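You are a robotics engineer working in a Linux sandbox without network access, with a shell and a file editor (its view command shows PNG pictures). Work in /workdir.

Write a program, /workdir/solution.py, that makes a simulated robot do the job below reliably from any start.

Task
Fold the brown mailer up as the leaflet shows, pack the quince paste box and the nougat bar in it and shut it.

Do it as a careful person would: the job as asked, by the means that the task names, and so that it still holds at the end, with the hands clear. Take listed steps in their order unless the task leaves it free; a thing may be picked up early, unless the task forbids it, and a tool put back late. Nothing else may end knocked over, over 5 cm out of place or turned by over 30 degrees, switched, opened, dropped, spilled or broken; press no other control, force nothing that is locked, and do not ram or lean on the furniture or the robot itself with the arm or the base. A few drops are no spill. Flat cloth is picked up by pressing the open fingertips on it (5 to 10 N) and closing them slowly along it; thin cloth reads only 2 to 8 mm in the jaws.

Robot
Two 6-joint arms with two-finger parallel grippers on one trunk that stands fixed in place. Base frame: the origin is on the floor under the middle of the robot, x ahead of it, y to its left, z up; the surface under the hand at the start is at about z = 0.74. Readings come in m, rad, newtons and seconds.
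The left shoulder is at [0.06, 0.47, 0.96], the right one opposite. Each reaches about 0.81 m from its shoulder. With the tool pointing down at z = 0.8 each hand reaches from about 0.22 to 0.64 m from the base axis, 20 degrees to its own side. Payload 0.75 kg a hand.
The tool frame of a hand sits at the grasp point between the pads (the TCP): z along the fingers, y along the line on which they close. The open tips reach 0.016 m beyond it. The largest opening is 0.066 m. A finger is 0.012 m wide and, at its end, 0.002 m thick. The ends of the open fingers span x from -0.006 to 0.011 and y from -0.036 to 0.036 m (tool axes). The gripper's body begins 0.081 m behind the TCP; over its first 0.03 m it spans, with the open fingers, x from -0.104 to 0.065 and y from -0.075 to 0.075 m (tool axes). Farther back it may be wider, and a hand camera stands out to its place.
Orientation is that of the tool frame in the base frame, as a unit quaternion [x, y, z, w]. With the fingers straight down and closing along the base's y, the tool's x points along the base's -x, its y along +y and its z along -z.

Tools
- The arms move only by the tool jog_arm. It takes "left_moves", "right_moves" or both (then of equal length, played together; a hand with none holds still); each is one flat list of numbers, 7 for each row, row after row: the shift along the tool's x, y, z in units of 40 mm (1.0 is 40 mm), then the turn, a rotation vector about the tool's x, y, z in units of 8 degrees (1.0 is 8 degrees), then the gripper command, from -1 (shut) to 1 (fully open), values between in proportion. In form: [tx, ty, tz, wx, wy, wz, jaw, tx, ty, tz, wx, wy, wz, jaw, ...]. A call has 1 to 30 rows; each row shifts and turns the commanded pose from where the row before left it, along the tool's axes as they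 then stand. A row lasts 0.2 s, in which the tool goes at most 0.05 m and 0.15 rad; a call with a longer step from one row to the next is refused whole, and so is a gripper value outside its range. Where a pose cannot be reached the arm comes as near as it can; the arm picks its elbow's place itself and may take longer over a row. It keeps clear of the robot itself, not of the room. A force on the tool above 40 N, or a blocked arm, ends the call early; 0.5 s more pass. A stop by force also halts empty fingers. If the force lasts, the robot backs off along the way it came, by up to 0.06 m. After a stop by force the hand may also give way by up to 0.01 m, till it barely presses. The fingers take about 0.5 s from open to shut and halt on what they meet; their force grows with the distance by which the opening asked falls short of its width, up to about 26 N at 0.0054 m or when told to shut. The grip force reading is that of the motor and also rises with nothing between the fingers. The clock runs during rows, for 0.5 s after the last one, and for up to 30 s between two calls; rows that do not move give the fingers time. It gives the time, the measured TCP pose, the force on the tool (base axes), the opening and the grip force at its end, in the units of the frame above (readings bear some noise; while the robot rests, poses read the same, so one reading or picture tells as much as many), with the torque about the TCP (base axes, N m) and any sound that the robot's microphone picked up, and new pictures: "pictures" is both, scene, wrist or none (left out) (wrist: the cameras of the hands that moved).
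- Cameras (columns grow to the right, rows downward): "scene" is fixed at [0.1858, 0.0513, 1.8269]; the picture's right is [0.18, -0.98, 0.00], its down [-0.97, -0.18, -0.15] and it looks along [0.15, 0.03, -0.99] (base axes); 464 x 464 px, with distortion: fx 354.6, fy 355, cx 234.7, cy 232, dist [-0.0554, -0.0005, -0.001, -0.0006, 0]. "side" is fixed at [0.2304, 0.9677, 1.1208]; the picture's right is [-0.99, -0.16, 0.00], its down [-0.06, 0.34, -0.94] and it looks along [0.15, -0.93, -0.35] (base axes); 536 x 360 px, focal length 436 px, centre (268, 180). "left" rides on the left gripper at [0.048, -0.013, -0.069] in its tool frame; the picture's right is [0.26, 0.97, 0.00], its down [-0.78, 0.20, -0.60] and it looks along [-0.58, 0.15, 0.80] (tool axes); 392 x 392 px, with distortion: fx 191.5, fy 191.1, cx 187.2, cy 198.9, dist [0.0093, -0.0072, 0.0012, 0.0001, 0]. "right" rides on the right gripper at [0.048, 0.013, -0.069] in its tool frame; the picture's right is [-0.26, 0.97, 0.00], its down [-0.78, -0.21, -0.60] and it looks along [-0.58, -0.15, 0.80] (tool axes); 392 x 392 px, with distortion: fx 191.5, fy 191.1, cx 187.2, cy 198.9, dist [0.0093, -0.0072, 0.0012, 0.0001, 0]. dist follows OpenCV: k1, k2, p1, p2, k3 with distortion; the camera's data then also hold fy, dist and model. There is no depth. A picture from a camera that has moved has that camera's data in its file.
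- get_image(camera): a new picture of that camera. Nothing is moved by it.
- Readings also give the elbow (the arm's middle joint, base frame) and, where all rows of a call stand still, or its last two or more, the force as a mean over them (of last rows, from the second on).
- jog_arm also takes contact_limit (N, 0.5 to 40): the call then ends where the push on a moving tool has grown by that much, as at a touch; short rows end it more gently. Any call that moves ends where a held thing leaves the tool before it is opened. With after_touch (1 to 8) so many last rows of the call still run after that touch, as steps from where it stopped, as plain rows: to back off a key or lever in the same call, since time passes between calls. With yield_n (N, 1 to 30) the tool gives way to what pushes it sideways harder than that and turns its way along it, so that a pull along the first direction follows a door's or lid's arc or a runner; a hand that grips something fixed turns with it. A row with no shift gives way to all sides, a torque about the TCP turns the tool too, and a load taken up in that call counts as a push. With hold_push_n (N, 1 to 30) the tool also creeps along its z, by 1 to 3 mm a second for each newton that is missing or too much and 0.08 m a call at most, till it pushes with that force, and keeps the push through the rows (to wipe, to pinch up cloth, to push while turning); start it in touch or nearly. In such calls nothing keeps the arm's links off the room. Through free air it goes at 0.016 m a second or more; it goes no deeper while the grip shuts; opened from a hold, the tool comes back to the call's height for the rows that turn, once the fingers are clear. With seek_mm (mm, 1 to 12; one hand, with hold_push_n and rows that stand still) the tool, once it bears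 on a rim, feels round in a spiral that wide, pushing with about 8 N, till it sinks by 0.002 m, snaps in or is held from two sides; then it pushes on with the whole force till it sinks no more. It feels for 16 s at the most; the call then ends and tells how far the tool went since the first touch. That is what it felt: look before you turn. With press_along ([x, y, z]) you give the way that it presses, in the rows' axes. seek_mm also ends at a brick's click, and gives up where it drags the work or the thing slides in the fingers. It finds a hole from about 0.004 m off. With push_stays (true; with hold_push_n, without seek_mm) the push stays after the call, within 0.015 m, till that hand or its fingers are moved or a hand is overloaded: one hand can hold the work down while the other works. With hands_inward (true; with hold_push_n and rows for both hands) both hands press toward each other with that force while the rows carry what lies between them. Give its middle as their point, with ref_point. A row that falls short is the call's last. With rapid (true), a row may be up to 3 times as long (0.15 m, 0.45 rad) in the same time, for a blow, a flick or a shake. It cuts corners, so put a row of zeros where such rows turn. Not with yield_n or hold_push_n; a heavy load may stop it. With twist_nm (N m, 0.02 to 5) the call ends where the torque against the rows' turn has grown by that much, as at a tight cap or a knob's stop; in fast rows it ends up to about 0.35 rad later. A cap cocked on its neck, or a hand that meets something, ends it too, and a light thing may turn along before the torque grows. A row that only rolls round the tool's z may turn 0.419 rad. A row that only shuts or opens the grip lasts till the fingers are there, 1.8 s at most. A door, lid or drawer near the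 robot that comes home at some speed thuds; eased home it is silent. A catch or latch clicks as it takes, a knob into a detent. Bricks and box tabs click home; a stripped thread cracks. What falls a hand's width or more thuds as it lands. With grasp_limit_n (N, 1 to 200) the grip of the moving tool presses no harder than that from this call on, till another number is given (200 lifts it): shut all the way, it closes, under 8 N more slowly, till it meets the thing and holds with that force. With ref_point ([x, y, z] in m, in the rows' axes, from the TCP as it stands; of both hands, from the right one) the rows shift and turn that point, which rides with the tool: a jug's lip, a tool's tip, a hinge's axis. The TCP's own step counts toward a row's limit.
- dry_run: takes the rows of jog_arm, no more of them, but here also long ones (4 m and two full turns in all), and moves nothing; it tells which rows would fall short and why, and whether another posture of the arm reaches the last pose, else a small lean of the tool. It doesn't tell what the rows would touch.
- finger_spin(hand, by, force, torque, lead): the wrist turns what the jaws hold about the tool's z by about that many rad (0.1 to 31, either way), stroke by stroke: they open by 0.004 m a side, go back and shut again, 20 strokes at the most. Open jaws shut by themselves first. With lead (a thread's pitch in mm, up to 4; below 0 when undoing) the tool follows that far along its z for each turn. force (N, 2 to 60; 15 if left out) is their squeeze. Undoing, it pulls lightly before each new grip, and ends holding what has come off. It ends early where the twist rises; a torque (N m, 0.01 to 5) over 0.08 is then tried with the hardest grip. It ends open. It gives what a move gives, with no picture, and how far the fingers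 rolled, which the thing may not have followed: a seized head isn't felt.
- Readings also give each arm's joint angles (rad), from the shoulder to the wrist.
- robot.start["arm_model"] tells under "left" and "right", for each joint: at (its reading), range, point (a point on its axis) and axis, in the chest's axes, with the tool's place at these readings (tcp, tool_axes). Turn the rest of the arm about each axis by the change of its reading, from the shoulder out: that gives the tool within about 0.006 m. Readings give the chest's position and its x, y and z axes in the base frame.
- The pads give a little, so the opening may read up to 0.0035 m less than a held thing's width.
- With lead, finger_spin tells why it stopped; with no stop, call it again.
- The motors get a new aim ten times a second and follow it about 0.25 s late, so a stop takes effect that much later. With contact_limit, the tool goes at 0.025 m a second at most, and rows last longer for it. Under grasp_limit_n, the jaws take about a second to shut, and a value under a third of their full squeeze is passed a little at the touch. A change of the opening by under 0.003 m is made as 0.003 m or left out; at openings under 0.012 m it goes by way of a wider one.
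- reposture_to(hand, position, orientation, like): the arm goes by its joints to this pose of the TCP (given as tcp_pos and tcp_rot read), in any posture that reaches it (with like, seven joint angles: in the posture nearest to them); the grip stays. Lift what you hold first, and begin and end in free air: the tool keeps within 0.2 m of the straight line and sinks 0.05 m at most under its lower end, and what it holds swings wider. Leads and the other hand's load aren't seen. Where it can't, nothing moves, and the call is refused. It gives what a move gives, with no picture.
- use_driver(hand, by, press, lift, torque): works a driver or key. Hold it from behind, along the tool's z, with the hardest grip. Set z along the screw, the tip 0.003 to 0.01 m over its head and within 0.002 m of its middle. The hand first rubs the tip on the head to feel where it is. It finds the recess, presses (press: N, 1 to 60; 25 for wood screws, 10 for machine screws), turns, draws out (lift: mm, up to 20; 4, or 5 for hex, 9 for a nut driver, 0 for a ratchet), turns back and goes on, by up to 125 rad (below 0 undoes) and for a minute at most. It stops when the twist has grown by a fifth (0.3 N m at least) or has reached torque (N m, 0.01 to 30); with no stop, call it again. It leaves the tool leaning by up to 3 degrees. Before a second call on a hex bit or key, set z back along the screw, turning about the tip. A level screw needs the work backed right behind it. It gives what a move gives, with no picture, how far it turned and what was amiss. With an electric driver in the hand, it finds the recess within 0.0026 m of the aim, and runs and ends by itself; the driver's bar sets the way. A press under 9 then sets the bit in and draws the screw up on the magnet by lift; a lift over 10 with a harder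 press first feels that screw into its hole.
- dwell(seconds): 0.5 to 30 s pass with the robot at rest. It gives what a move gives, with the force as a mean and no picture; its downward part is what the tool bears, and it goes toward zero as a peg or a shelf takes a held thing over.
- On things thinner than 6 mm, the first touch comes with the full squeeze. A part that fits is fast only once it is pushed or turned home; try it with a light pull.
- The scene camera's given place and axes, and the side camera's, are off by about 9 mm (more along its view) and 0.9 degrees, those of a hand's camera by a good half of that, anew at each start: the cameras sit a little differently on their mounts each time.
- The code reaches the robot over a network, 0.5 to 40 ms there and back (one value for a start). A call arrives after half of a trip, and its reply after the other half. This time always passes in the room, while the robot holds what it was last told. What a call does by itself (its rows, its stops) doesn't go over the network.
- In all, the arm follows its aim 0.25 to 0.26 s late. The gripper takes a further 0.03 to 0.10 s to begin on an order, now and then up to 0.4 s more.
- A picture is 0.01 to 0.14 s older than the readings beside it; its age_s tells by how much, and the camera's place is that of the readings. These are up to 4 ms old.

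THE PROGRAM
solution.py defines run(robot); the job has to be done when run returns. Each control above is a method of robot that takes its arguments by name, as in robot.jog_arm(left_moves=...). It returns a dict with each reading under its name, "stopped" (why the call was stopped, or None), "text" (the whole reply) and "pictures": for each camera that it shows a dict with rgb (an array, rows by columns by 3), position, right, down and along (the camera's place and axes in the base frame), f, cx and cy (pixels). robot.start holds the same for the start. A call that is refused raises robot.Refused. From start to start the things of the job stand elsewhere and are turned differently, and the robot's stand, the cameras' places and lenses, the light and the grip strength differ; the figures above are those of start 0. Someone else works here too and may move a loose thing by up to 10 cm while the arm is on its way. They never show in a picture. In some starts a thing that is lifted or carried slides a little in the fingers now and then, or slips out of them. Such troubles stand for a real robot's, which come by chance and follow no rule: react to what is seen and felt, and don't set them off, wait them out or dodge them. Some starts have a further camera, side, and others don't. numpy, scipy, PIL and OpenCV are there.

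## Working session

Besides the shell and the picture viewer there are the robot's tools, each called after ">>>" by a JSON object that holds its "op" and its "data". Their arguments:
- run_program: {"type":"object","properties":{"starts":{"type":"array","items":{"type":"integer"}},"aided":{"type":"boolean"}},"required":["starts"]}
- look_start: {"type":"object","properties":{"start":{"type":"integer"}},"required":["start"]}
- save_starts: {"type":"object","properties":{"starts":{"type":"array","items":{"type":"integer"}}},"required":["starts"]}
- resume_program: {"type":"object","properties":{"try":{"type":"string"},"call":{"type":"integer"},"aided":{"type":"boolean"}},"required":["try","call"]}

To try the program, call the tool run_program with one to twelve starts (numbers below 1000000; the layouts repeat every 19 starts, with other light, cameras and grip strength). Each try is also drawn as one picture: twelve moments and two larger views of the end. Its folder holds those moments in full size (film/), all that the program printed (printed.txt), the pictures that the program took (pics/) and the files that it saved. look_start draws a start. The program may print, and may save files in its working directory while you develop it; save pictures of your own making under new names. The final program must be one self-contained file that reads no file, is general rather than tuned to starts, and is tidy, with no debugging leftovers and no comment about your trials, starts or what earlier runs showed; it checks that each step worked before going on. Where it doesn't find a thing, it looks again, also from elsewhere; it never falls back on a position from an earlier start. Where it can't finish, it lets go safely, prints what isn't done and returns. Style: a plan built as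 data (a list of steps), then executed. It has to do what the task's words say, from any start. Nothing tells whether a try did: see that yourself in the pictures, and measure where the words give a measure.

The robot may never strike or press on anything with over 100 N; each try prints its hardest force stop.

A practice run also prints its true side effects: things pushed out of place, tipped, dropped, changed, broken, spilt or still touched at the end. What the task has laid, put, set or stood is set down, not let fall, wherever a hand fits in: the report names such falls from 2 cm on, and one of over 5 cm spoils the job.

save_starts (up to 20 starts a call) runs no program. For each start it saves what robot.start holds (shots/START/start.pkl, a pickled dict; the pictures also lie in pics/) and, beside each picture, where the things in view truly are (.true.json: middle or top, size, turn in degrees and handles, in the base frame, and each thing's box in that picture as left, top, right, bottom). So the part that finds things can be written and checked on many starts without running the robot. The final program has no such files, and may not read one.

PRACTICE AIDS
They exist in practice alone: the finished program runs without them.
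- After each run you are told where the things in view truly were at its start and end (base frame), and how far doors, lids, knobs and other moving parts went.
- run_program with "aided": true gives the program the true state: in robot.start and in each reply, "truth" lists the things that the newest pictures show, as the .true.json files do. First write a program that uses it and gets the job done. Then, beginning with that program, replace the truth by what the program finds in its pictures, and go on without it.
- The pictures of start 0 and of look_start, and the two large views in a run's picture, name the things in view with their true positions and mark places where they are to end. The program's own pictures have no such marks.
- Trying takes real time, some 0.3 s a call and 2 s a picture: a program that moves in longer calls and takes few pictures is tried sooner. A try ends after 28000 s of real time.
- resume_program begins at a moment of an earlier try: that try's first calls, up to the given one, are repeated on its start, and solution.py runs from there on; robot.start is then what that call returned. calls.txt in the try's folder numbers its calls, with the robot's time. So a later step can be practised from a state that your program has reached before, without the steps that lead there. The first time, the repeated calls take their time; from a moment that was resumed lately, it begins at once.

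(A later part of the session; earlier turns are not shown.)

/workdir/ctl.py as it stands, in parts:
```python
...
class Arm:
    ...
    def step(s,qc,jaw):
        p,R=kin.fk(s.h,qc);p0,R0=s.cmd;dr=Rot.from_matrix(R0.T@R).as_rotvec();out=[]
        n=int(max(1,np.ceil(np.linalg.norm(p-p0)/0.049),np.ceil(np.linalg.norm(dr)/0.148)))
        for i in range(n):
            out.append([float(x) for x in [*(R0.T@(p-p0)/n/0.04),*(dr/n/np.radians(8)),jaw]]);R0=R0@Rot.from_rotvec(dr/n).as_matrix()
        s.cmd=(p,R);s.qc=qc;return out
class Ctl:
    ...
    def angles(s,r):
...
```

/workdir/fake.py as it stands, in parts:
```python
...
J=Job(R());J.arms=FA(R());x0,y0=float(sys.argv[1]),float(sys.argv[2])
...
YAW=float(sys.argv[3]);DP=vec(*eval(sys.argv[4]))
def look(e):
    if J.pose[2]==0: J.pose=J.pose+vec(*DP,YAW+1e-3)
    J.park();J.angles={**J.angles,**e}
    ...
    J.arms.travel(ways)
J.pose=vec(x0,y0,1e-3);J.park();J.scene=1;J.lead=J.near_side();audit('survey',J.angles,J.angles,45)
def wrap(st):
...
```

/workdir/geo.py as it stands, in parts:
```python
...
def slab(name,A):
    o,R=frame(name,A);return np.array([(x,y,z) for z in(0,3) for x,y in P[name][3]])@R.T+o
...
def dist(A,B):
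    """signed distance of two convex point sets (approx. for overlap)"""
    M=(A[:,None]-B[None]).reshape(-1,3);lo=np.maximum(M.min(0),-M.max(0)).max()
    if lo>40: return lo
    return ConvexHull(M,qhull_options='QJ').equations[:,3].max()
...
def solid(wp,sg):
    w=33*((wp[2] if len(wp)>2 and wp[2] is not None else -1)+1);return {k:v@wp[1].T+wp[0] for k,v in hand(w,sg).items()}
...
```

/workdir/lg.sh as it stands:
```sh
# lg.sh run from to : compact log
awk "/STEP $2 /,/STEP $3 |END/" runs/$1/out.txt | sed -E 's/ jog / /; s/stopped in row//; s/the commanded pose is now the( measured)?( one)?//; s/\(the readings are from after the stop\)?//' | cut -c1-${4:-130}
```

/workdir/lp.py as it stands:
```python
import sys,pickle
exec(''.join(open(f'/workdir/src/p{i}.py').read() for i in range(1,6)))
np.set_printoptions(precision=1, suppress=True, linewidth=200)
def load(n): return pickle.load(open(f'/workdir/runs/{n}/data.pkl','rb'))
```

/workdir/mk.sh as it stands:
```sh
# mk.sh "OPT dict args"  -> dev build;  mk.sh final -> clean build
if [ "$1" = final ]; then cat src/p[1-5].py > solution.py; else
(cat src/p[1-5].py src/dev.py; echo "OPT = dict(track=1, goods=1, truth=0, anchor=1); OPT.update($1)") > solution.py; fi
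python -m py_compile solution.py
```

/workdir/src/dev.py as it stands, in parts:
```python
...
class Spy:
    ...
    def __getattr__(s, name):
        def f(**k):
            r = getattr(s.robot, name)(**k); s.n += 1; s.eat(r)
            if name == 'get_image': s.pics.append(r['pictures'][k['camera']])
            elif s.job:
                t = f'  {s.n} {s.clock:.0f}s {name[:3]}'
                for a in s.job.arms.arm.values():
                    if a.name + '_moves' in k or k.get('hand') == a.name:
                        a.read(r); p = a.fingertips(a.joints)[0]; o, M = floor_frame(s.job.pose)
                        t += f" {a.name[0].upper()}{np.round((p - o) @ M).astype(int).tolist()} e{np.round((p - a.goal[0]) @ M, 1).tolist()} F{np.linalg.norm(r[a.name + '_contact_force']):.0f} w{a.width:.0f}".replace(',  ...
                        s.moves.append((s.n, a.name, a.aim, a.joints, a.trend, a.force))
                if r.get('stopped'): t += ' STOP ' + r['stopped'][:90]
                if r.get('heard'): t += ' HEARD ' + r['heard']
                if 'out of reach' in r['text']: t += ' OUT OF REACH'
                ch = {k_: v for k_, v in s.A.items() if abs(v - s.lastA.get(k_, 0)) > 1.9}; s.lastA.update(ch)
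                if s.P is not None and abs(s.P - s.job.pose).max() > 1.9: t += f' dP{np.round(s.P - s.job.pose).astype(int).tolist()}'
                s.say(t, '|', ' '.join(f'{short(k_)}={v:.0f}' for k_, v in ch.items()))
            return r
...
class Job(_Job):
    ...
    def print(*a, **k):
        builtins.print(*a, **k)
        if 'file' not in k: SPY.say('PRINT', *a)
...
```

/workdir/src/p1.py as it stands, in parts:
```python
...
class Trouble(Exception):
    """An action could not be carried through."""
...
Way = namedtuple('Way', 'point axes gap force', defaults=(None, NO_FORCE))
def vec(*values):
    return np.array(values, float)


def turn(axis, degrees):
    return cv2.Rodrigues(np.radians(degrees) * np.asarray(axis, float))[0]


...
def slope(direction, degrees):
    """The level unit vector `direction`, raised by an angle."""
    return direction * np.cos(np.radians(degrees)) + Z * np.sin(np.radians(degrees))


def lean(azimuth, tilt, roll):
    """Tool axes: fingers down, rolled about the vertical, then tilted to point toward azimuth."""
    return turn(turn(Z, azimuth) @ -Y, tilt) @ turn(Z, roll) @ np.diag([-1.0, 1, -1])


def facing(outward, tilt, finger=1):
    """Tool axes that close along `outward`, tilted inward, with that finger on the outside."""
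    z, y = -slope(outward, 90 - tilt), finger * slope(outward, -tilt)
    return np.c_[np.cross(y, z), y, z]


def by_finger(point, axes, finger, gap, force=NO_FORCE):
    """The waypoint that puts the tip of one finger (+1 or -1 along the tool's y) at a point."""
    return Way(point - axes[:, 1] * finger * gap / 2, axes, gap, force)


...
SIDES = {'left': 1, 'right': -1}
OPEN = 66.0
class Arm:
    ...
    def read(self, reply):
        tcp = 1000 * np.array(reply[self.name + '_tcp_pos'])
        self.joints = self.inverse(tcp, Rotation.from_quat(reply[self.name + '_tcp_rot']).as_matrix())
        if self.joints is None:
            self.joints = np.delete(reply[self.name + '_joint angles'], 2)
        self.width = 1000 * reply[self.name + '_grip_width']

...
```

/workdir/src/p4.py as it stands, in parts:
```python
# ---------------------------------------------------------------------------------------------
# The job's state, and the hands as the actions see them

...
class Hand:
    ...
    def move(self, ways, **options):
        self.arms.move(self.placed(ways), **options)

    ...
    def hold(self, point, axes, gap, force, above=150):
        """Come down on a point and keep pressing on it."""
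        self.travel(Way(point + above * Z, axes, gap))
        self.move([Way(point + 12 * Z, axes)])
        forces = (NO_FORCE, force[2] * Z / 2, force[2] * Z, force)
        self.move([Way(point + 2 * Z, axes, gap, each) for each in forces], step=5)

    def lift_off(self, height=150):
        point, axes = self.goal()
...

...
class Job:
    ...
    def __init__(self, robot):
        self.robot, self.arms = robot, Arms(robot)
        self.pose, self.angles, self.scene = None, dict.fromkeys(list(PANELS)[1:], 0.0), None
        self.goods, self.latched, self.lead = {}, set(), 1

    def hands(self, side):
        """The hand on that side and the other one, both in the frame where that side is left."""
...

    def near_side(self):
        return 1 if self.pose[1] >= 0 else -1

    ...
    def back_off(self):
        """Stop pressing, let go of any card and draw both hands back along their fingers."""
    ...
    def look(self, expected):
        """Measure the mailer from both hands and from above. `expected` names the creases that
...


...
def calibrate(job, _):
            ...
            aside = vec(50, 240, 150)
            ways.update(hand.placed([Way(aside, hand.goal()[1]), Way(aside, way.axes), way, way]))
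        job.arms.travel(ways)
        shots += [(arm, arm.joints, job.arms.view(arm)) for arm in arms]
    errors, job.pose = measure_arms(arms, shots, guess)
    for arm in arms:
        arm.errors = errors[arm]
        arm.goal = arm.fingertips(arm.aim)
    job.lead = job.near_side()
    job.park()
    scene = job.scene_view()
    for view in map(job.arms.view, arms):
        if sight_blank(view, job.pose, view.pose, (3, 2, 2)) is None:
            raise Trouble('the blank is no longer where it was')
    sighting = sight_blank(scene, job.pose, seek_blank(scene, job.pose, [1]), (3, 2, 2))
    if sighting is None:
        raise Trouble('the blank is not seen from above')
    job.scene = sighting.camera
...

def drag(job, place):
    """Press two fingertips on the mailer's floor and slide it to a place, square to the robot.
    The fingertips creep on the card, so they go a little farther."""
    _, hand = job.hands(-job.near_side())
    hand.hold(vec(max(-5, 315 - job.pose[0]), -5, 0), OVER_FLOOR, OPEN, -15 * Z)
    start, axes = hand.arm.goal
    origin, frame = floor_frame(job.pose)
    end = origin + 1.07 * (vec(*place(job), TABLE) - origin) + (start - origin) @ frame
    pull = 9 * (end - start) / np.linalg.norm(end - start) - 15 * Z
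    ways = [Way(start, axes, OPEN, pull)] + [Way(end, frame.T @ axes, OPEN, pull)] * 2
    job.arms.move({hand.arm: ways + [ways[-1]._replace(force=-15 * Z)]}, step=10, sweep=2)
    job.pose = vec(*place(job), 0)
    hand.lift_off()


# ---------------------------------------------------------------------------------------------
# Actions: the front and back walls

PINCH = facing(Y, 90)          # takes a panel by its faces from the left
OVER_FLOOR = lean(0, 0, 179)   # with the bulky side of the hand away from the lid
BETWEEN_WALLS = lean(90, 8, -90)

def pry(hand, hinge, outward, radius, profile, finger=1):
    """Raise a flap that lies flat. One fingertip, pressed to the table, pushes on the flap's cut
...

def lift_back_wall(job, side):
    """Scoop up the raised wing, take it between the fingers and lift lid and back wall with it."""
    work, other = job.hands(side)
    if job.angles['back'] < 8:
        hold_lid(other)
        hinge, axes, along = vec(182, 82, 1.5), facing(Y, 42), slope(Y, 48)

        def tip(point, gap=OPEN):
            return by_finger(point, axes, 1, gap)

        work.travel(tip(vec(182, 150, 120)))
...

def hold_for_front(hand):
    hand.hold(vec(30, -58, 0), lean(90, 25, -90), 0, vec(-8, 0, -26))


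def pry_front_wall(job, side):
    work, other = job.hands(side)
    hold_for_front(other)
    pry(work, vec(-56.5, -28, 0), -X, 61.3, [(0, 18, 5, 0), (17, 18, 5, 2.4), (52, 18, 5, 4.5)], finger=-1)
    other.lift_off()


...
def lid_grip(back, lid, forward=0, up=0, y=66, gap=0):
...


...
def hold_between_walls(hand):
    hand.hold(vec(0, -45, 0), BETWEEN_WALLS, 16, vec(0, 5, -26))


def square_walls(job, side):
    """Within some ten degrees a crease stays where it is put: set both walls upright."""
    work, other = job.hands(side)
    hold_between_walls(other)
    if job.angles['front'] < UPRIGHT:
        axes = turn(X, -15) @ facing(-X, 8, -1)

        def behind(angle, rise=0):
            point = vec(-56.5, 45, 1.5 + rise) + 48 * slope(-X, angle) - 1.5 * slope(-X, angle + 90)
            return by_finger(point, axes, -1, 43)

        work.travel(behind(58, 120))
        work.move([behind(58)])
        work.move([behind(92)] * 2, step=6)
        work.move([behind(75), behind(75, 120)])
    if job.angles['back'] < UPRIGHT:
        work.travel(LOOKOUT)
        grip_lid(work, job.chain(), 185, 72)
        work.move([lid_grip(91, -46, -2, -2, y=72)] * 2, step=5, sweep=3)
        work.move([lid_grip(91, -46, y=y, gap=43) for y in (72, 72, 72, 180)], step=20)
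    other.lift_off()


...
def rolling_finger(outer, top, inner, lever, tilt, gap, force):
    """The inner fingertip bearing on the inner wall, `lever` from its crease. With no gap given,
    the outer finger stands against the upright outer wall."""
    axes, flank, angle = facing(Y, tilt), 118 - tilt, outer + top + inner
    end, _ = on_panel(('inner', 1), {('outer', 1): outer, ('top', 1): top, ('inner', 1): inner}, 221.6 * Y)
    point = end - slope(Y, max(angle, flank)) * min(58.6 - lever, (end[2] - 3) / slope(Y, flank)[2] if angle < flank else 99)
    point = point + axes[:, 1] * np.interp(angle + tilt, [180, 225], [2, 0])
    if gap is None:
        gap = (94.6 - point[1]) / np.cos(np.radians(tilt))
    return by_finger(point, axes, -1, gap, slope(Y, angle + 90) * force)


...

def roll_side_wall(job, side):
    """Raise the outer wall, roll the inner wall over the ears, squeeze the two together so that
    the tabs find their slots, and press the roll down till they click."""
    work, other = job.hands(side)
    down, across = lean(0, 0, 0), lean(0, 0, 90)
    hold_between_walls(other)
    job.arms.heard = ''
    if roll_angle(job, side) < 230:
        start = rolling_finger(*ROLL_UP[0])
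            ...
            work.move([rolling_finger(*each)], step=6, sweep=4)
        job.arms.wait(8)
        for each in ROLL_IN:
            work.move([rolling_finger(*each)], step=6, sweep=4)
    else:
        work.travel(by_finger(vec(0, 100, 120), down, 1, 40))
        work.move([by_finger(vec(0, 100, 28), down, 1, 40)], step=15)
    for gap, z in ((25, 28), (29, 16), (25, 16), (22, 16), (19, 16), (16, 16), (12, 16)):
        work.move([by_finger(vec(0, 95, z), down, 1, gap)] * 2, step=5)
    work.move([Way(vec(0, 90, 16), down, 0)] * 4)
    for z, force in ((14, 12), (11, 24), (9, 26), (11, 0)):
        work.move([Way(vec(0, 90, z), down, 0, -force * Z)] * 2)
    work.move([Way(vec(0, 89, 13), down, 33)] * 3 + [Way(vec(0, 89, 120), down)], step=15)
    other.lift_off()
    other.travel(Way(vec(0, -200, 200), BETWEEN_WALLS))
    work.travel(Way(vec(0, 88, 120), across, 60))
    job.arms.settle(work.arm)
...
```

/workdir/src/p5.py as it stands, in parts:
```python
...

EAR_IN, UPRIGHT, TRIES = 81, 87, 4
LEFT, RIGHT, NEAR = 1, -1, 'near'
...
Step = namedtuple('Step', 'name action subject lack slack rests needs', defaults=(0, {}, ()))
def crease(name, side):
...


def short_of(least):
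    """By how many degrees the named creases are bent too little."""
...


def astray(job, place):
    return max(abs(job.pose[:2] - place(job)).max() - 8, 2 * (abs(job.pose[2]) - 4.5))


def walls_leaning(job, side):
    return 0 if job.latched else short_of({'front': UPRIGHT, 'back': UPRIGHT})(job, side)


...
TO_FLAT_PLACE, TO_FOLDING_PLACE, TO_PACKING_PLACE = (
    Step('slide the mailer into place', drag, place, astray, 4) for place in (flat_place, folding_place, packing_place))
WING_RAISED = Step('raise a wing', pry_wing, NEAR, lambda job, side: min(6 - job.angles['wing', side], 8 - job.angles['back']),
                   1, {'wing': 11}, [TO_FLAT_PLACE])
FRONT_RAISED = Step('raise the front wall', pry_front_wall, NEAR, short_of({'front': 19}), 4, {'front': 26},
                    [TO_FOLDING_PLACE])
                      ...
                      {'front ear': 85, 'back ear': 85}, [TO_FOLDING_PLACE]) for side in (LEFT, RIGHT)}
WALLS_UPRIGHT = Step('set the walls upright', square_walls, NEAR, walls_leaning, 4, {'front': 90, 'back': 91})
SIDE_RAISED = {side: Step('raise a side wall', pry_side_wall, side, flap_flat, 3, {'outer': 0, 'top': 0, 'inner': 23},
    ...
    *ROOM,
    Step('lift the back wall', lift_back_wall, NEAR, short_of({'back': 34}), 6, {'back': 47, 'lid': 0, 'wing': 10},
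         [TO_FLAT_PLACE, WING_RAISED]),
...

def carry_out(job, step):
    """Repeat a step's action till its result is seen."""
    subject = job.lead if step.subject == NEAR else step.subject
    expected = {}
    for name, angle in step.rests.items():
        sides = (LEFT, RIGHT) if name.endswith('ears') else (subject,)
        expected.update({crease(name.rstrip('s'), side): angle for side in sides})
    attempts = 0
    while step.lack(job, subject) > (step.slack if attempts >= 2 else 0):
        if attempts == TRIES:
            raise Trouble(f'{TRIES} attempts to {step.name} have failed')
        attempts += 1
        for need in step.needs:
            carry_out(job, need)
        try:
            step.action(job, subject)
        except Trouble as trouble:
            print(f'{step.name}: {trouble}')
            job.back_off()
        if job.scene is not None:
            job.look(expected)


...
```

```bash
cd /workdir; sh lg.sh 048_start3 8 9 | grep -v " rep " | awk '$1>=288 && $1<=301' ; echo; sh lg.sh 048_start14 8 9 | grep -v " rep " | awk '$1>=375 && $1<=404'; echo; sh lg.sh 048_start14 4 5 | grep -v " rep " | awk '$1>=133 && $1<=160'
```

```text
  288 637s R[-1,-45,14] e[-1.2,-0.2,1.7] F3 w16 | 
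  289 638s R[-1,-46,3] e[-0.6,-0.5,1.5] F35 w16 | 
  290 641s L[0,250,83] e[-0.4,0.5,-0.8] F2 w0 | 
  291 643s L[0,239,7] e[0.2,-0.7,-0.6] F6 w0 | 
  292 644s L[1,214,3] e[0.8,-0.9,-0.2] F5 w0 | 
  293 646s L[2,203,28] e[1.6,-1.4,2.0] F6 w0 | iL=33 tL=4 oL=5
  294 647s L[1,189,47] e[0.7,-0.6,0.8] F5 w0 | iL=42 tL=7 oL=10
  295 649s L[1,167,68] e[0.7,-1.0,0.7] F4 w0 | iL=50 tL=10 oL=20
  296 651s L[0,146,82] e[0.2,-1.8,1.7] F4 w0 | oL=36 F=90
  297 652s L[-1,125,84] e[-0.5,-1.0,0.4] F3 w10 | iL=44 oL=59 feL=87
  298 653s L[0,104,80] e[-0.3,-2.3,0.9] F8 w18 | iL=58 tL=12 oL=70
  299 655s L[0,84,81] e[0.1,-5.7,6.4] F13 w20 | iL=50 oL=86 feL=89
  300 656s L[0,78,80] e[0.1,-6.9,15.9] F24 w21 | iL=48 tL=18 oL=90
  301 656s L[0,77,72] e[0.0,-7.2,15.7] F22 w22 | iL=43 tL=83 oL=86

  375 787s R[7,-70,158] e[6.8,-25.2,8.3] F10 w16 | 
  376 788s R[0,-45,149] e[0.3,-0.3,-0.8] F9 w16 | 
  377 790s R[-1,-47,12] e[-1.1,-1.7,0.0] F3 w16 | 
  378 791s R[0,-47,4] e[-0.4,-1.9,1.7] F32 w16 | 
  379 795s L[1,250,84] e[0.9,0.1,0.1] F3 w0 | 
  380 796s L[0,240,9] e[0.2,0.6,1.1] F5 w0 | 
  381 797s L[0,214,4] e[0.2,-0.9,0.2] F5 w0 | 
  382 799s L[0,204,28] e[-0.1,-1.1,2.1] F4 w0 | oL=4 tL=3 iL=34
  383 800s L[0,187,49] e[0.3,-2.6,2.0] F4 w0 | oL=10 tL=7 iL=44
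  384 802s L[0,167,68] e[0.1,-0.9,1.2] F4 w0 | oL=21 tL=10 iL=50
  385 804s L[1,145,84] e[1.3,-1.9,2.9] F4 w0 | oL=35 iL=53 F=90
  386 805s L[1,125,85] e[0.7,-1.3,2.2] F3 w10 | oL=54
  387 806s L[0,105,81] e[0.4,-1.8,2.0] F11 w18 | oL=64 tL=13 iL=65 feL=87
  388 808s L[0,89,75] e[0.5,-0.3,0.5] F11 w20 | oL=72 iL=105
  389 809s L[0,82,74] e[0.4,-2.5,9.8] F24 w22 | beL=92 oL=78 iL=108
  390 810s L[1,76,73] e[0.5,-7.7,16.8] F26 w24 | oL=84 iL=115
  391 811s L[0,76,71] e[0.5,-9.5,23.4] F35 w18 | beL=89 tL=15 iL=112
  392 820s dwe | tL=43 iL=86
  393 821s L[1,72,66] e[1.1,-11.8,26.1] F26 w20 | oL=86 tL=51
  394 822s L[1,69,59] e[1.1,-15.9,27.8] F25 w20 | oL=88 tL=77 iL=71 feL=89
  395 823s L[1,66,54] e[0.9,-16.2,26.4] F23 w24 | tL=98 iL=54
  396 825s L[1,63,55] e[1.1,-17.7,38.7] F8 w29 STOP  4 (left hand): the force on the tool passed its limit at 40 N (the readings |
  397 827s L[-2,72,172] e[1.2,1.9,-2.1] F4 w43 dP[0, 14, -2] | tL=45 iL=62 B=89 beR=81 feR=81
  398 828s L[-1,72,187] e[1.4,1.7,-3.5] F5 w43 dP[0, 14, -2] | beL=87
  399 831s R[1,-63,120] e[1.5,-0.7,-2.7] F4 w30 dP[-2, 8, -2] | beR=70 feR=72
  400 832s R[0,-66,187] e[0.8,-3.8,-2.6] F5 w30 dP[-2, 8, -2] | oL=49 feL=85
  401 839s L[50,215,213] e[0.5,-0.1,-1.5] F6 w66 R[44,-197,211] e[-5.5,18.0,-4.1] F8 w66 dP[-2, 8, -2] | 
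  402 840s L[50,215,213] e[0.4,-0.0,-1.5] F7 w66 R[50,-215,214] e[-0.1,-0.1,-1.4] F7 w66 dP[-2, 8, -2] | 

  134 269s L[32,63,152] e[1.7,4.8,2.2] F6 w0 | 
  135 270s L[31,58,149] e[0.6,0.2,-0.6] F8 w0 | 
  136 271s L[31,57,13] e[0.6,-0.7,0.7] F1 w0 | 
  137 273s L[30,57,6] e[0.5,-0.9,4.3] F32 w0 | 
  138 275s R[-95,26,151] e[-0.4,-1.9,-2.0] F11 w66 | 
  139 277s R[-93,26,15] e[-0.0,-1.6,-0.0] F2 w66 | 
  140 280s R[-87,28,2] e[-2.7,0.4,0.2] F26 w66 | 
  141 282s R[-81,28,28] e[-20.6,-0.3,-22.6] F17 w66 OUT OF REACH | F=24
  142 283s L[31,57,6] e[0.2,-51.4,-108.4] F31 w0 OUT OF REACH | 
  143 286s L[8,115,62] e[-22.9,6.4,-52.2] F8 w0 dP[44, 25, 19] | F=10
  144 287s L[16,110,137] e[-15.1,1.8,-52.7] F4 w0 dP[44, 26, 18] | 
  145 290s R[-58,22,165] e[31.7,-7.0,17.6] F5 w66 dP[44, 26, 18] | 
  146 291s R[-62,19,207] e[27.5,-10.0,17.3] F3 w66 dP[44, 26, 18] | 
  147 298s L[38,207,170] e[-12.0,-7.7,-45.5] F9 w66 R[68,-232,232] e[17.7,-16.6,17.1] F5 w66 dP[44, 26, 18] | 
  148 298s L[39,211,170] e[-11.1,-4.5,-45.1] F9 w66 R[68,-232,232] e[17.7,-16.7,17.1] F4 w66 dP[44, 26, 18] | 
  154 303s L[-3,4,154] e[1.6,-1.4,4.4] F4 w66 | 
  155 305s L[-5,4,11] e[-0.1,-1.4,-0.7] F3 w66 | 
  156 306s L[-5,4,4] e[-0.4,-0.8,1.6] F25 w66 | 
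  157 309s L[-61,20,3] e[-6.6,1.0,1.3] F12 w66 dP[-47, -1, -5] | 
  158 311s L[-7,5,155] e[1.4,-0.3,3.4] F3 w66 dP[3, -1, 9] | 
  159 315s L[50,214,215] e[-0.1,-1.3,0.2] F7 w66 R[50,-215,214] e[-0.2,-0.4,-1.3] F6 w66 dP[3, -1, 9] | 
```

```bash
cd /workdir
python - <<'E'
s=open('src/p4.py').read()
old=s[s.index("    if gap is None:\n        gap = (94.6"):s.index("def roll_side_wall")]
new='''    force = slope(Y, angle + 90) * force
    if gap is None:
        gap, force[1] = (95 - point[1]) / np.cos(np.radians(tilt)), -4
    return by_finger(point, axes, -1, gap, force)


# The fingertip keeps its place on the inner wall till the outer wall stands. It then moves up to
# the inner wall's crease, because only from there does the stiffer crease beyond it bend too.
ROLL_UP = [(0, 1, 23, 39, 40, 0, 0), (6, 4, 31, 39, 41, 0, 1), (13, 7, 38, 39, 42, 0, 2), (24, 10, 43, 39, 46, 0, 2),
           (40, 10, 42, 40, 52, 30, 3), (58, 10, 42, 41, 57, 58, 4), (76, 10, 42, 41, 57, 60, 4),
           (89, 10, 42, 41, 55, None, 4), (90, 10, 42, 28, 57, None, 4), (90, 15, 44, 15, 60, None, 7),
           (90, 45, 46, 14, 48, None, 8), (90, 70, 46, 14, 37, None, 7), (90, 98, 46, 14, 30, None, 7)]
ROLL_IN = [(90, 95, 58, 24, 18, None, 6), (90, 92, 72, 34, 5, None, 3)]


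'''
s=s.replace(old,new)
s=s.replace("work.move([behind(92)] * 2, step=6)","work.move([behind(88.5)] * 2, step=6)")
s=s.replace("lid_grip(91, -46, -2, -2, y=72)","lid_grip(88, -46, -2, -2, y=72)").replace("lid_grip(91, -46, y=y, gap=43)","lid_grip(88, -46, y=y, gap=43)")
s=s.replace('''def hold_for_front(hand):
    hand.hold(vec(30, -58, 0)''','''def hold_for_front(hand, x):
    hand.hold(vec(x, -58, 0)''')
s=s.replace("    hold_for_front(other)\n    pry(","    hold_for_front(other, 42)\n    pry(").replace("    hold_for_front(other)\n","    hold_for_front(other, 30)\n")
s=s.replace('''        return 1 if self.pose[1] >= 0 else -1''','''        """The side of the hand that has the shorter reach to the lid."""
        return 1 if self.pose[1] + 12 * self.pose[2] >= 0 else -1''')
s=s.replace("    job.lead = job.near_side()\n","").replace("self.goods, self.latched, self.lead = {}, set(), 1","self.goods, self.latched = {}, set()")
old=s[s.index("def drag("):s.index("# ---------------------------------------------------------------------------------------------\n# Actions: the front")]
new='''def drag(job, place):
    """Press two fingertips on the mailer's floor and slide it to a place. It turns only while it
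    slides, so it goes by a detour if it lies askew. The fingertips creep, so they go a bit farther."""
    hand, _ = job.hands(1 if job.pose[1] >= 0 else -1)
    hand.hold(vec(45 if job.angles['back'] < 8 else -5, 0, 0), OVER_FLOOR, OPEN, -20 * Z)
    start, axes = hand.arm.goal
    shift = 1.06 * vec(*(place(job) - job.pose[:2]), 0)
    detour = np.clip(8 * (abs(job.pose[2]) - 5), 0, 40) * hand.arm.side * Y
    ways, point = [], start
    for part, aside in ((0.5, detour), (1, 0)):
        goal = start + part * shift + aside
        pull = 11 * (goal - point) / (np.linalg.norm(goal - point) + 1) - 20 * Z
        ways += [Way(point, axes, OPEN, pull)]
        point, axes = goal, turn(Z, -0.7 * job.pose[2]) @ axes
        ways += [Way(point, axes, OPEN, pull)]
    job.arms.move({hand.arm: ways + [ways[-1], ways[-1]._replace(force=-15 * Z)]}, step=10, sweep=2)
    job.pose = vec(*place(job), job.pose[2] / 2)
    hand.lift_off()


'''
s=s.replace(old,new)
s=s.replace('''def lift_back_wall(job, side):
    """Scoop up the raised wing, take it between the fingers and lift lid and back wall with it."""
    work, other = job.hands(side)''','''def raised_side(job):
    return max(SIDES.values(), key=lambda side: job.angles['wing', side])


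def lift_back_wall(job, _):
    """Scoop up the raised wing, take it between the fingers and lift lid and back wall with it."""
    work, other = job.hands(raised_side(job))''')
open('src/p4.py','w').write(s)
s=open('src/p5.py').read()
s=s.replace("EAR_IN, UPRIGHT, TRIES = 81, 87, 4","EAR_IN, UPRIGHT, TRIES = 81, 85, 4")
s=s.replace("2 * (abs(job.pose[2]) - 4.5)","2 * (abs(job.pose[2]) - 6)")
old=s[s.index("WING_RAISED ="):s.index("FRONT_RAISED =")]
s=s.replace(old,"WING_RAISED = Step('raise a wing', pry_wing, NEAR, wings_flat, 1, {'wing': 11}, [TO_FLAT_PLACE])\n")
s=s.replace('''def walls_leaning(''','''def wings_flat(job, _):
    return min(6 - job.angles['wing', raised_side(job)], 8 - job.angles['back'])


def walls_leaning(''')
s=s.replace("lift_back_wall, NEAR, short_of({'back': 34}), 6, {'back': 47, 'lid': 0, 'wing': 10}","lift_back_wall, None, short_of({'back': 34}), 6, {'back': 47, 'lid': 0}")
s=s.replace("walls_leaning, 4, {'front': 90, 'back': 91}","walls_leaning, 2, {'front': 88, 'back': 88}")
old=s[s.index("def carry_out"):s.index("def run")]
s=s.replace(old,'''def carry_out(job, step):
    """Repeat a step's action till its result is seen."""
    attempts = 0
    while step.lack(job, step.subject) > (step.slack if attempts >= 2 else 0):
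        if attempts == TRIES:
            raise Trouble(f'{TRIES} attempts to {step.name} have failed')
        attempts += 1
        for need in step.needs:
            carry_out(job, need)
        subject = job.near_side() if step.subject == NEAR else step.subject
        try:
            step.action(job, subject)
        except Trouble as trouble:
            print(f'{step.name}: {trouble}')
            job.back_off()
        if job.scene is not None:
            job.look({crease(name.rstrip('s'), side): angle for name, angle in step.rests.items()
                      for side in ((LEFT, RIGHT) if name.endswith('s') else [subject])})


''')
open('src/p5.py','w').write(s)
s=open('src/dev.py').read()
s=s.replace("job.lead if step.subject == NEAR else step.subject","step.subject").replace("t += ' OUT OF REACH'","t += ' OUT OF REACH'; print(r['text'][:900], file=s.out)")
open('src/dev.py','w').write(s)
s=open('fake.py').read()
s=s.replace("J.lead=J.near_side();","").replace("if J.pose[2]==0: J.pose=J.pose+vec(*DP,YAW+1e-3)","if J.pending[0].startswith('slide'): J.pose=vec(*(J.pose[:2]+DP),YAW)").replace("vec(x0,y0,1e-3)","vec(x0,y0,YAW)")
open('fake.py','w').write(s)
E
for a in "346 109 5 7,7" "350 -10 -5 7,7" "290 -80 1 -7,-7"; do echo == $a; python fake.py $a 2>&1 | grep -v -E "^lift the|^survey"| cut -c1-170; done; sh mk.sh "track=0,goods=0,truth=1,resume=('048_start14',8)"
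```

```text
== 346 109 5 7,7
raise the front wall             t=258 reach 555 margin 18 hands(7,'f+|rail',0.54)
fold the back wall up            t=354 reach 594 margin 9
fold the ears in                 t=419 reach 548 margin 14 lrail/deck(3,0.31)
set the walls upright            t=524 reach 548 margin 16 hands(3,'dummy|body',0.4) lrail/goods(8,0.56)
roll a side wall in              t=640 reach 548 margin 19 hands(1,'rail|cam',0.51)
roll a side wall in              t=757 reach 539 margin 21 hands(1,'cam|rail',0.53)
fold a wing in                   t=880 reach 576 margin 6
1060.6000000000001 336
== 350 -10 -5 7,7
raise the front wall             t=234 reach 578 margin 13 hands(6,'rail|f-',0.53)
fold the ears in                 t=461 reach 529 margin 12 rrail/deck(3,0.32)
set the walls upright            t=502 reach 529 margin 15 hands(3,'body|dummy',0.4)
roll a side wall in              t=619 reach 527 margin 23 hands(1,'rail|cam',0.52)
roll a side wall in              t=736 reach 529 margin 23 hands(1,'cam|rail',0.52)
fold a wing in                   t=797 reach 571 margin 7
pack the nougat bar              t=938 reach 586 margin 14
shut the lid                     t=1033 reach 561 margin 18 rf+/wingR(6,0.13) rf-/wingR(7,0.13)
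1033.4 326
== 290 -80 1 -7,-7
raise the front wall             t=254 reach 538 margin 21 hands(7,'rail|f-',0.54)
fold the front wall up           t=302 reach 494 margin 24 rrail/deck(8,0.38) rf+/deck(9,0.38)
fold the back wall up            t=351 reach 588 margin 9
fold the ears in                 t=416 reach 504 margin 13 lrail/deck(7,0.33)
set the walls upright            t=521 reach 535 margin 14 hands(3,'body|dummy',0.4) rrail/goods(8,0.55)
roll a side wall in              t=638 reach 525 margin 24 hands(1,'rail|cam',0.52)
roll a side wall in              t=755 reach 535 margin 22 hands(1,'cam|rail',0.52)
slide the mailer into place      t=893 reach 591 margin 10
shut the lid                     t=1057 reach 555 margin 22 rf+/wingR(6,0.11) rf-/wingR(7,0.11)
1056.6000000000001 336
```

```bash
cd /workdir; sed -n '/^def hand/,/^def solid/p' geo.py | cut -c1-230; cat > te2.py <<'E'
exec(open('lp.py').read())
import geo
def S(w,sg): return geo.solid((w.point,w.axes,w.gap/33-1),sg)
def hh(a,b): return min((round(geo.dist(x,y)),k+'|'+n) for k,x in S(a,1).items() for n,y in S(b,-1).items())
def hw(w,sg,A): return min((round(geo.dist(v,geo.slab(n,A))),k+'/'+n) for k,v in S(w,sg).items() for n in geo.P if n!='floor')
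print('pry')
for yw in (-28,-22):
  w=by_finger(vec(-56.5,yw,0)+60*slope(-X,52),facing(-X,5,-1),-1,OPEN)
  for x,y,t in ((30,-58,25),(42,-58,25),(30,-58,35),(30,-58,42),(36,-62,38)):
    h=Way(vec(x,y,2),lean(90,t,-90),0);print(yw,x,y,t,hh(w,h),hw(h,-1,dict(back=42,front=52)))
print('square')
w=by_finger(vec(-56.5,45,1.5)+48*slope(-X,89),turn(X,-15)@facing(-X,8,-1),-1,43)
A=dict(front=88,back=88,lid=-47,fearL=85,bearL=85,fearR=85,bearR=85)
for yw,tw in((45,-15),(55,-15),(50,-22)):
  w=by_finger(vec(-56.5,yw,1.5)+48*slope(-X,89),turn(X,tw)@facing(-X,8,-1),-1,43)
  h=Way(vec(0,-45,2),BETWEEN_WALLS,16);print(yw,tw,hh(w,h),hw(w,1,A),hw(h,-1,A))
print('roll')
A=dict(front=88,back=88,lid=-47,**{k+s:90 for k in('fear','bear','outer','top','inner') for s in 'LR'})
for xw in(0,-15,15):
  w=by_finger(vec(xw,95,16),lean(0,0,0),1,29)
  for x,y,t,g,r in((0,-45,8,16,-90),(0,-35,15,16,-90),(0,-25,25,16,-90),(0,-15,35,16,-90),(0,-30,25,16,90),(0,-45,8,16,90),(0,-45,0,16,90),(0,-35,12,16,90)):
    h=Way(vec(x,y,2),lean(90,t,r),g);print(xw,x,y,t,r,hh(w,h),hw(h,-1,A))
E
python te2.py
```

```text
def hand(w,sg):
    H={}
    for s in(1,-1):
        H['f+' if s>0 else 'f-']=np.array([(x-3.5,s*(w/2+y),-z) for z,xs,t in((0,(-2,9),2),(62,(-36,26),35),(75,(-33,26),41),(88,(-30,26),41)) for x in xs for y in(0,t)],float)
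    H['rail']=cub(-30,24,-76,76,-118,-88);H['cam']=cub(20,62,-13*sg-14,-13*sg+14,-105,-78);H['dummy']=cub(-114,-50,-31,31,-160,-103);H['body']=cub(-50,30,-38,38,-250,-118)
    return H
def dist(A,B):
    """signed distance of two convex point sets (approx. for overlap)"""
    M=(A[:,None]-B[None]).reshape(-1,3);lo=np.maximum(M.min(0),-M.max(0)).max()
    if lo>40: return lo
    return ConvexHull(M,qhull_options='QJ').equations[:,3].max()
MY=np.diag([1.,-1,1])
def mirror(wp,sg):
    if sg>0: return wp
    return (np.array(wp[0],float)*[1,-1,1],MY@wp[1]@MY,*wp[2:3],*[np.array(f,float)*[1,-1,1] for f in wp[3:]])
def solid(wp,sg):
pry
-28 30 -58 25 (14, 'f+|body') (15, 'f+/outerR')
-28 42 -58 25 (14, 'f+|body') (7, 'f+/back')
-28 30 -58 35 (23, 'rail|cam') (10, 'f+/outerR')
-28 30 -58 42 (28, 'f+|cam') (-1, 'dummy/innerR')
-28 36 -62 38 (30, 'rail|cam') (7, 'f+/bearR')
-22 30 -58 25 (20, 'f+|body') (15, 'f+/outerR')
-22 42 -58 25 (20, 'f+|body') (7, 'f+/back')
-22 30 -58 35 (25, 'f+|cam') (10, 'f+/outerR')
-22 30 -58 42 (30, 'f+|cam') (-1, 'dummy/innerR')
-22 36 -62 38 (34, 'f+|cam') (7, 'f+/bearR')
square
45 -15 (2, 'dummy|body') (-2, 'f-/front') (-3, 'f+/bearR')
55 -15 (12, 'dummy|body') (-2, 'f-/front') (-3, 'f+/bearR')
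50 -22 (25, 'dummy|body') (-2, 'f-/front') (-3, 'f+/bearR')
roll
0 0 -45 8 -90 (1, 'rail|cam') (-8, 'f+/innerR')
0 0 -35 15 -90 (3, 'rail|cam') (-5, 'f+/innerR')
0 0 -25 25 -90 (8, 'rail|cam') (-10, 'rail/wingR')
0 0 -15 35 -90 (13, 'rail|cam') (-17, 'rail/wingR')
0 0 -30 25 90 (-2, 'rail|dummy') (-8, 'rail/wingR')
0 0 -45 8 90 (-21, 'rail|dummy') (3, 'rail/lid')
0 0 -45 0 90 (-29, 'rail|dummy') (6, 'rail/lid')
0 0 -35 12 90 (-18, 'rail|dummy') (1, 'rail/lid')
-15 0 -45 8 -90 (1, 'rail|cam') (-8, 'f+/innerR')
-15 0 -35 15 -90 (3, 'rail|cam') (-5, 'f+/innerR')
-15 0 -25 25 -90 (8, 'rail|cam') (-10, 'rail/wingR')
-15 0 -15 35 -90 (13, 'rail|cam') (-17, 'rail/wingR')
-15 0 -30 25 90 (-2, 'rail|dummy') (-8, 'rail/wingR')
-15 0 -45 8 90 (-21, 'rail|dummy') (3, 'rail/lid')
-15 0 -45 0 90 (-29, 'rail|dummy') (6, 'rail/lid')
-15 0 -35 12 90 (-18, 'rail|dummy') (1, 'rail/lid')
15 0 -45 8 -90 (1, 'rail|cam') (-8, 'f+/innerR')
15 0 -35 15 -90 (3, 'rail|cam') (-5, 'f+/innerR')
15 0 -25 25 -90 (8, 'rail|cam') (-10, 'rail/wingR')
15 0 -15 35 -90 (13, 'rail|cam') (-17, 'rail/wingR')
15 0 -30 25 90 (-2, 'rail|dummy') (-8, 'rail/wingR')
15 0 -45 8 90 (-21, 'rail|dummy') (3, 'rail/lid')
15 0 -45 0 90 (-29, 'rail|dummy') (6, 'rail/lid')
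15 0 -35 12 90 (-18, 'rail|dummy') (1, 'rail/lid')
```

```bash
cd /workdir; python - <<'E'
s=open('src/p4.py').read()
s=s.replace('''def hold_for_front(hand, x):
    hand.hold(vec(x, -58, 0), lean(90, 25, -90)''','''def hold_for_front(hand):
    hand.hold(vec(32, -60, 0), lean(90, 32, -90)''').replace("hold_for_front(other, 42)","hold_for_front(other)").replace("hold_for_front(other, 30)","hold_for_front(other)").replace("vec(-56.5, -28, 0), -X","vec(-56.5, -25, 0), -X")
s=s.replace("axes = turn(X, -15) @ facing(-X, 8, -1)","axes = turn(X, -20) @ facing(-X, 8, -1)").replace("vec(-56.5, 45, 1.5 + rise)","vec(-56.5, 50, 1.5 + rise)")
s=s.replace("work.move([by_finger(vec(0, 95, z), down, 1, gap)] * 2, step=5)","work.move([by_finger(vec(0, 95, z), facing(Y, max(0, gap - 16) / 3), 1, gap)] * 2, step=5)")
s=s.replace("hand.hold(vec(0, -45, 0), BETWEEN_WALLS, 16, vec(0, 5, -26))","hand.hold(vec(0, -37, 0), lean(90, 13, -90), 14, vec(0, 5, -26))")
open('src/p4.py','w').write(s)
E
python fake.py 346 109 5 7,7 2>&1 | grep -v -E "^lift the|^survey"| cut -c1-170;  sh mk.sh "track=0,goods=0,truth=1,resume=('048_start14',8)"
```

```text
raise the front wall             t=257 reach 552 margin 18 hands(11,'dummy|rail',0.78)
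fold the back wall up            t=353 reach 594 margin 9
fold the ears in                 t=417 reach 548 margin 14 lrail/deck(3,0.31)
set the walls upright            t=522 reach 540 margin 16 lrail/goods(8,0.56)
roll a side wall in              t=639 reach 540 margin 20 hands(7,'rail|cam',0.69)
roll a side wall in              t=756 reach 539 margin 21 hands(7,'cam|rail',0.69)
fold a wing in                   t=878 reach 576 margin 6
1059.0000000000002 336
```

>>> {"op": "resume_program", "data": {"try": "048_start14", "call": 334, "aided": true}}

```text
start 14: the program ran to its end; ended at 1171 s after 267 calls; force stops 4, the hardest at 45 N; side effects: none; picture: runs/049_start14/film.png
truly, at the start (base frame, m): brown mailer middle [0.298, -0.08, 0.741], turned -90.0 degrees; quince paste box middle [0.308, -0.459, 0.749], turned 47.0 degrees; brown mailer inside top [0.302, -0.08, 0.743], turned -90.0 degrees; nougat bar middle [0.355, 0.318, 0.749], turned 179.0 degrees; brown mailer left back ear middle [0.385, 0.035, 0.741], turned to 0.0 degrees (shut 90.0, open 0.0); brown mailer left outer wall middle [0.298, 0.045, 0.741], turned to -0.0 degrees (shut 90.0, open 0.0); brown mailer left wall top middle [0.298, 0.08, 0.741], turned to 0.0 degrees (shut 90.0, open 0.0); brown mailer left inner wall middle [0.298, 0.114, 0.741], turned to 0.0 degrees (shut 90.0, open 0.0); brown mailer back wall middle [0.386, -0.08, 0.741], turned to -0.0 degrees (shut 90.0, open 0.0); brown mailer left lid wing middle [0.473, 0.025, 0.741], turned to 0.0 degrees (shut 90.0, open 0.0); brown mailer left front ear middle [0.211, 0.035, 0.741], turned to -0.0 degrees (shut 90.0, open 0.0); brown mailer lid middle [0.472, -0.08, 0.741], turned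 to -0.0 degrees (shut 90.0, open 0.0); brown mailer front wall middle [0.21, -0.08, 0.741], turned to 0.0 degrees (shut 90.0, open 0.0); brown mailer right back ear middle [0.385, -0.195, 0.741], turned to 0.0 degrees (shut 90.0, open 0.0); brown mailer tuck flap middle [0.555, -0.08, 0.741], turned to -0.0 degrees (shut 90.0, open 0.0); brown mailer right outer wall middle [0.298, -0.205, 0.741], turned to -0.0 degrees (shut 90.0, open 0.0)
truly, at the end (base frame, m): brown mailer middle [0.375, 0.019, 0.741], turned -90.0 degrees; quince paste box middle [0.308, -0.459, 0.749], turned 47.0 degrees; brown mailer inside top [0.379, 0.019, 0.743], turned -90.0 degrees; nougat bar middle [0.355, 0.318, 0.749], turned 179.0 degrees; brown mailer left lid wing middle [0.481, 0.124, 0.837], turned to 0.3 degrees (shut 90.0, open 0.0); brown mailer right lid wing middle [0.479, -0.086, 0.84], turned to 9.5 degrees (shut 90.0, open 0.0); brown mailer left wall top middle [0.375, 0.153, 0.794], turned to 32.7 degrees (shut 90.0, open 0.0); brown mailer left inner wall middle [0.375, 0.125, 0.809], turned to 73.5 degrees (shut 90.0, open 0.0); brown mailer left back ear middle [0.409, 0.11, 0.773], turned to 87.3 degrees (shut 90.0, open 0.0); brown mailer left outer wall middle [0.375, 0.132, 0.766], turned to 50.5 degrees (shut 90.0, open 0.0); brown mailer right inner wall middle [0.375, -0.175, 0.742], turned to 0.0 degrees (shut 90.0, open 0.0); brown mailer right back ear middle [0.409, -0.075, 0.773], turned to 81.5 degrees (shut 90.0, open 0.0); brown mailer right wall top middle [0.375, -0.141, 0.742], turned to -0.0 degrees (shut 90.0, open 0.0); brown mailer left front ear middle [0.342, 0.111, 0.773], turned to 84.8 degrees (shut 90.0, open 0.0); brown mailer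 right front ear middle [0.341, -0.074, 0.773], turned to 81.9 degrees (shut 90.0, open 0.0); brown mailer right outer wall middle [0.375, -0.106, 0.742], turned to 0.0 degrees (shut 90.0, open 0.0)
truly, parts that move: brown mailer left back ear turns from 90 (shut) to 0 (open) degrees: 0 at the start, -44.1 to 147.2 on the way, 87.3 at the end; brown mailer left outer wall turns from 90 (shut) to 0 (open) degrees: -0 at the start, -0.1 to 90.6 on the way, 50.5 at the end; brown mailer left wall top turns from 90 (shut) to 0 (open) degrees: 0 at the start, -0.2 to 61.4 on the way, 32.7 at the end; brown mailer left inner wall turns from 90 (shut) to 0 (open) degrees: 0 at the start, -0.2 to 125.9 on the way, 73.5 at the end; brown mailer back wall turns from 90 (shut) to 0 (open) degrees: -0 at the start, -0.1 to 162.8 on the way, 85.6 at the end; brown mailer left lid wing turns from 90 (shut) to 0 (open) degrees: 0 at the start, 0 to 0.5 on the way, 0.3 at the end; brown mailer left front ear turns from 90 (shut) to 0 (open) degrees: -0 at the start, -54.9 to 142.6 on the way, 84.8 at the end; brown mailer lid turns from 90 (shut) to 0 (open) degrees: -0 at the start, -89.4 to 0.1 on the way, -49.8 at the end
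raise a side wall: stopped in row 3 (right hand): the force on the tool passed its limit at 42 N (the readings are from after the stop); the commanded pose is now the measured one
roll a side wall in: stopped in row 3 (right hand): the force on the tool passed its limit at 45 N (the readings are from after the stop); the commanded pose is now the measured one
roll a side wall in: stopped in row 2 (left hand): the force on the tool passed its limit at 44 N (the readings are from after the stop); the commanded pose is now the measured one
roll a side wall in: stopped in row 2 (left hand): the force on the tool passed its limit at 44 N (the readings are from after the stop); the commanded pose is now the measured one
Stopped: 4 attempts to roll a side wall in have failed. Not done: roll a side wall in; roll a side wall in; fold a wing in; fold a wing in; pack the quince paste box; pack the nougat bar; fold the tuck flap; shut the lid
```

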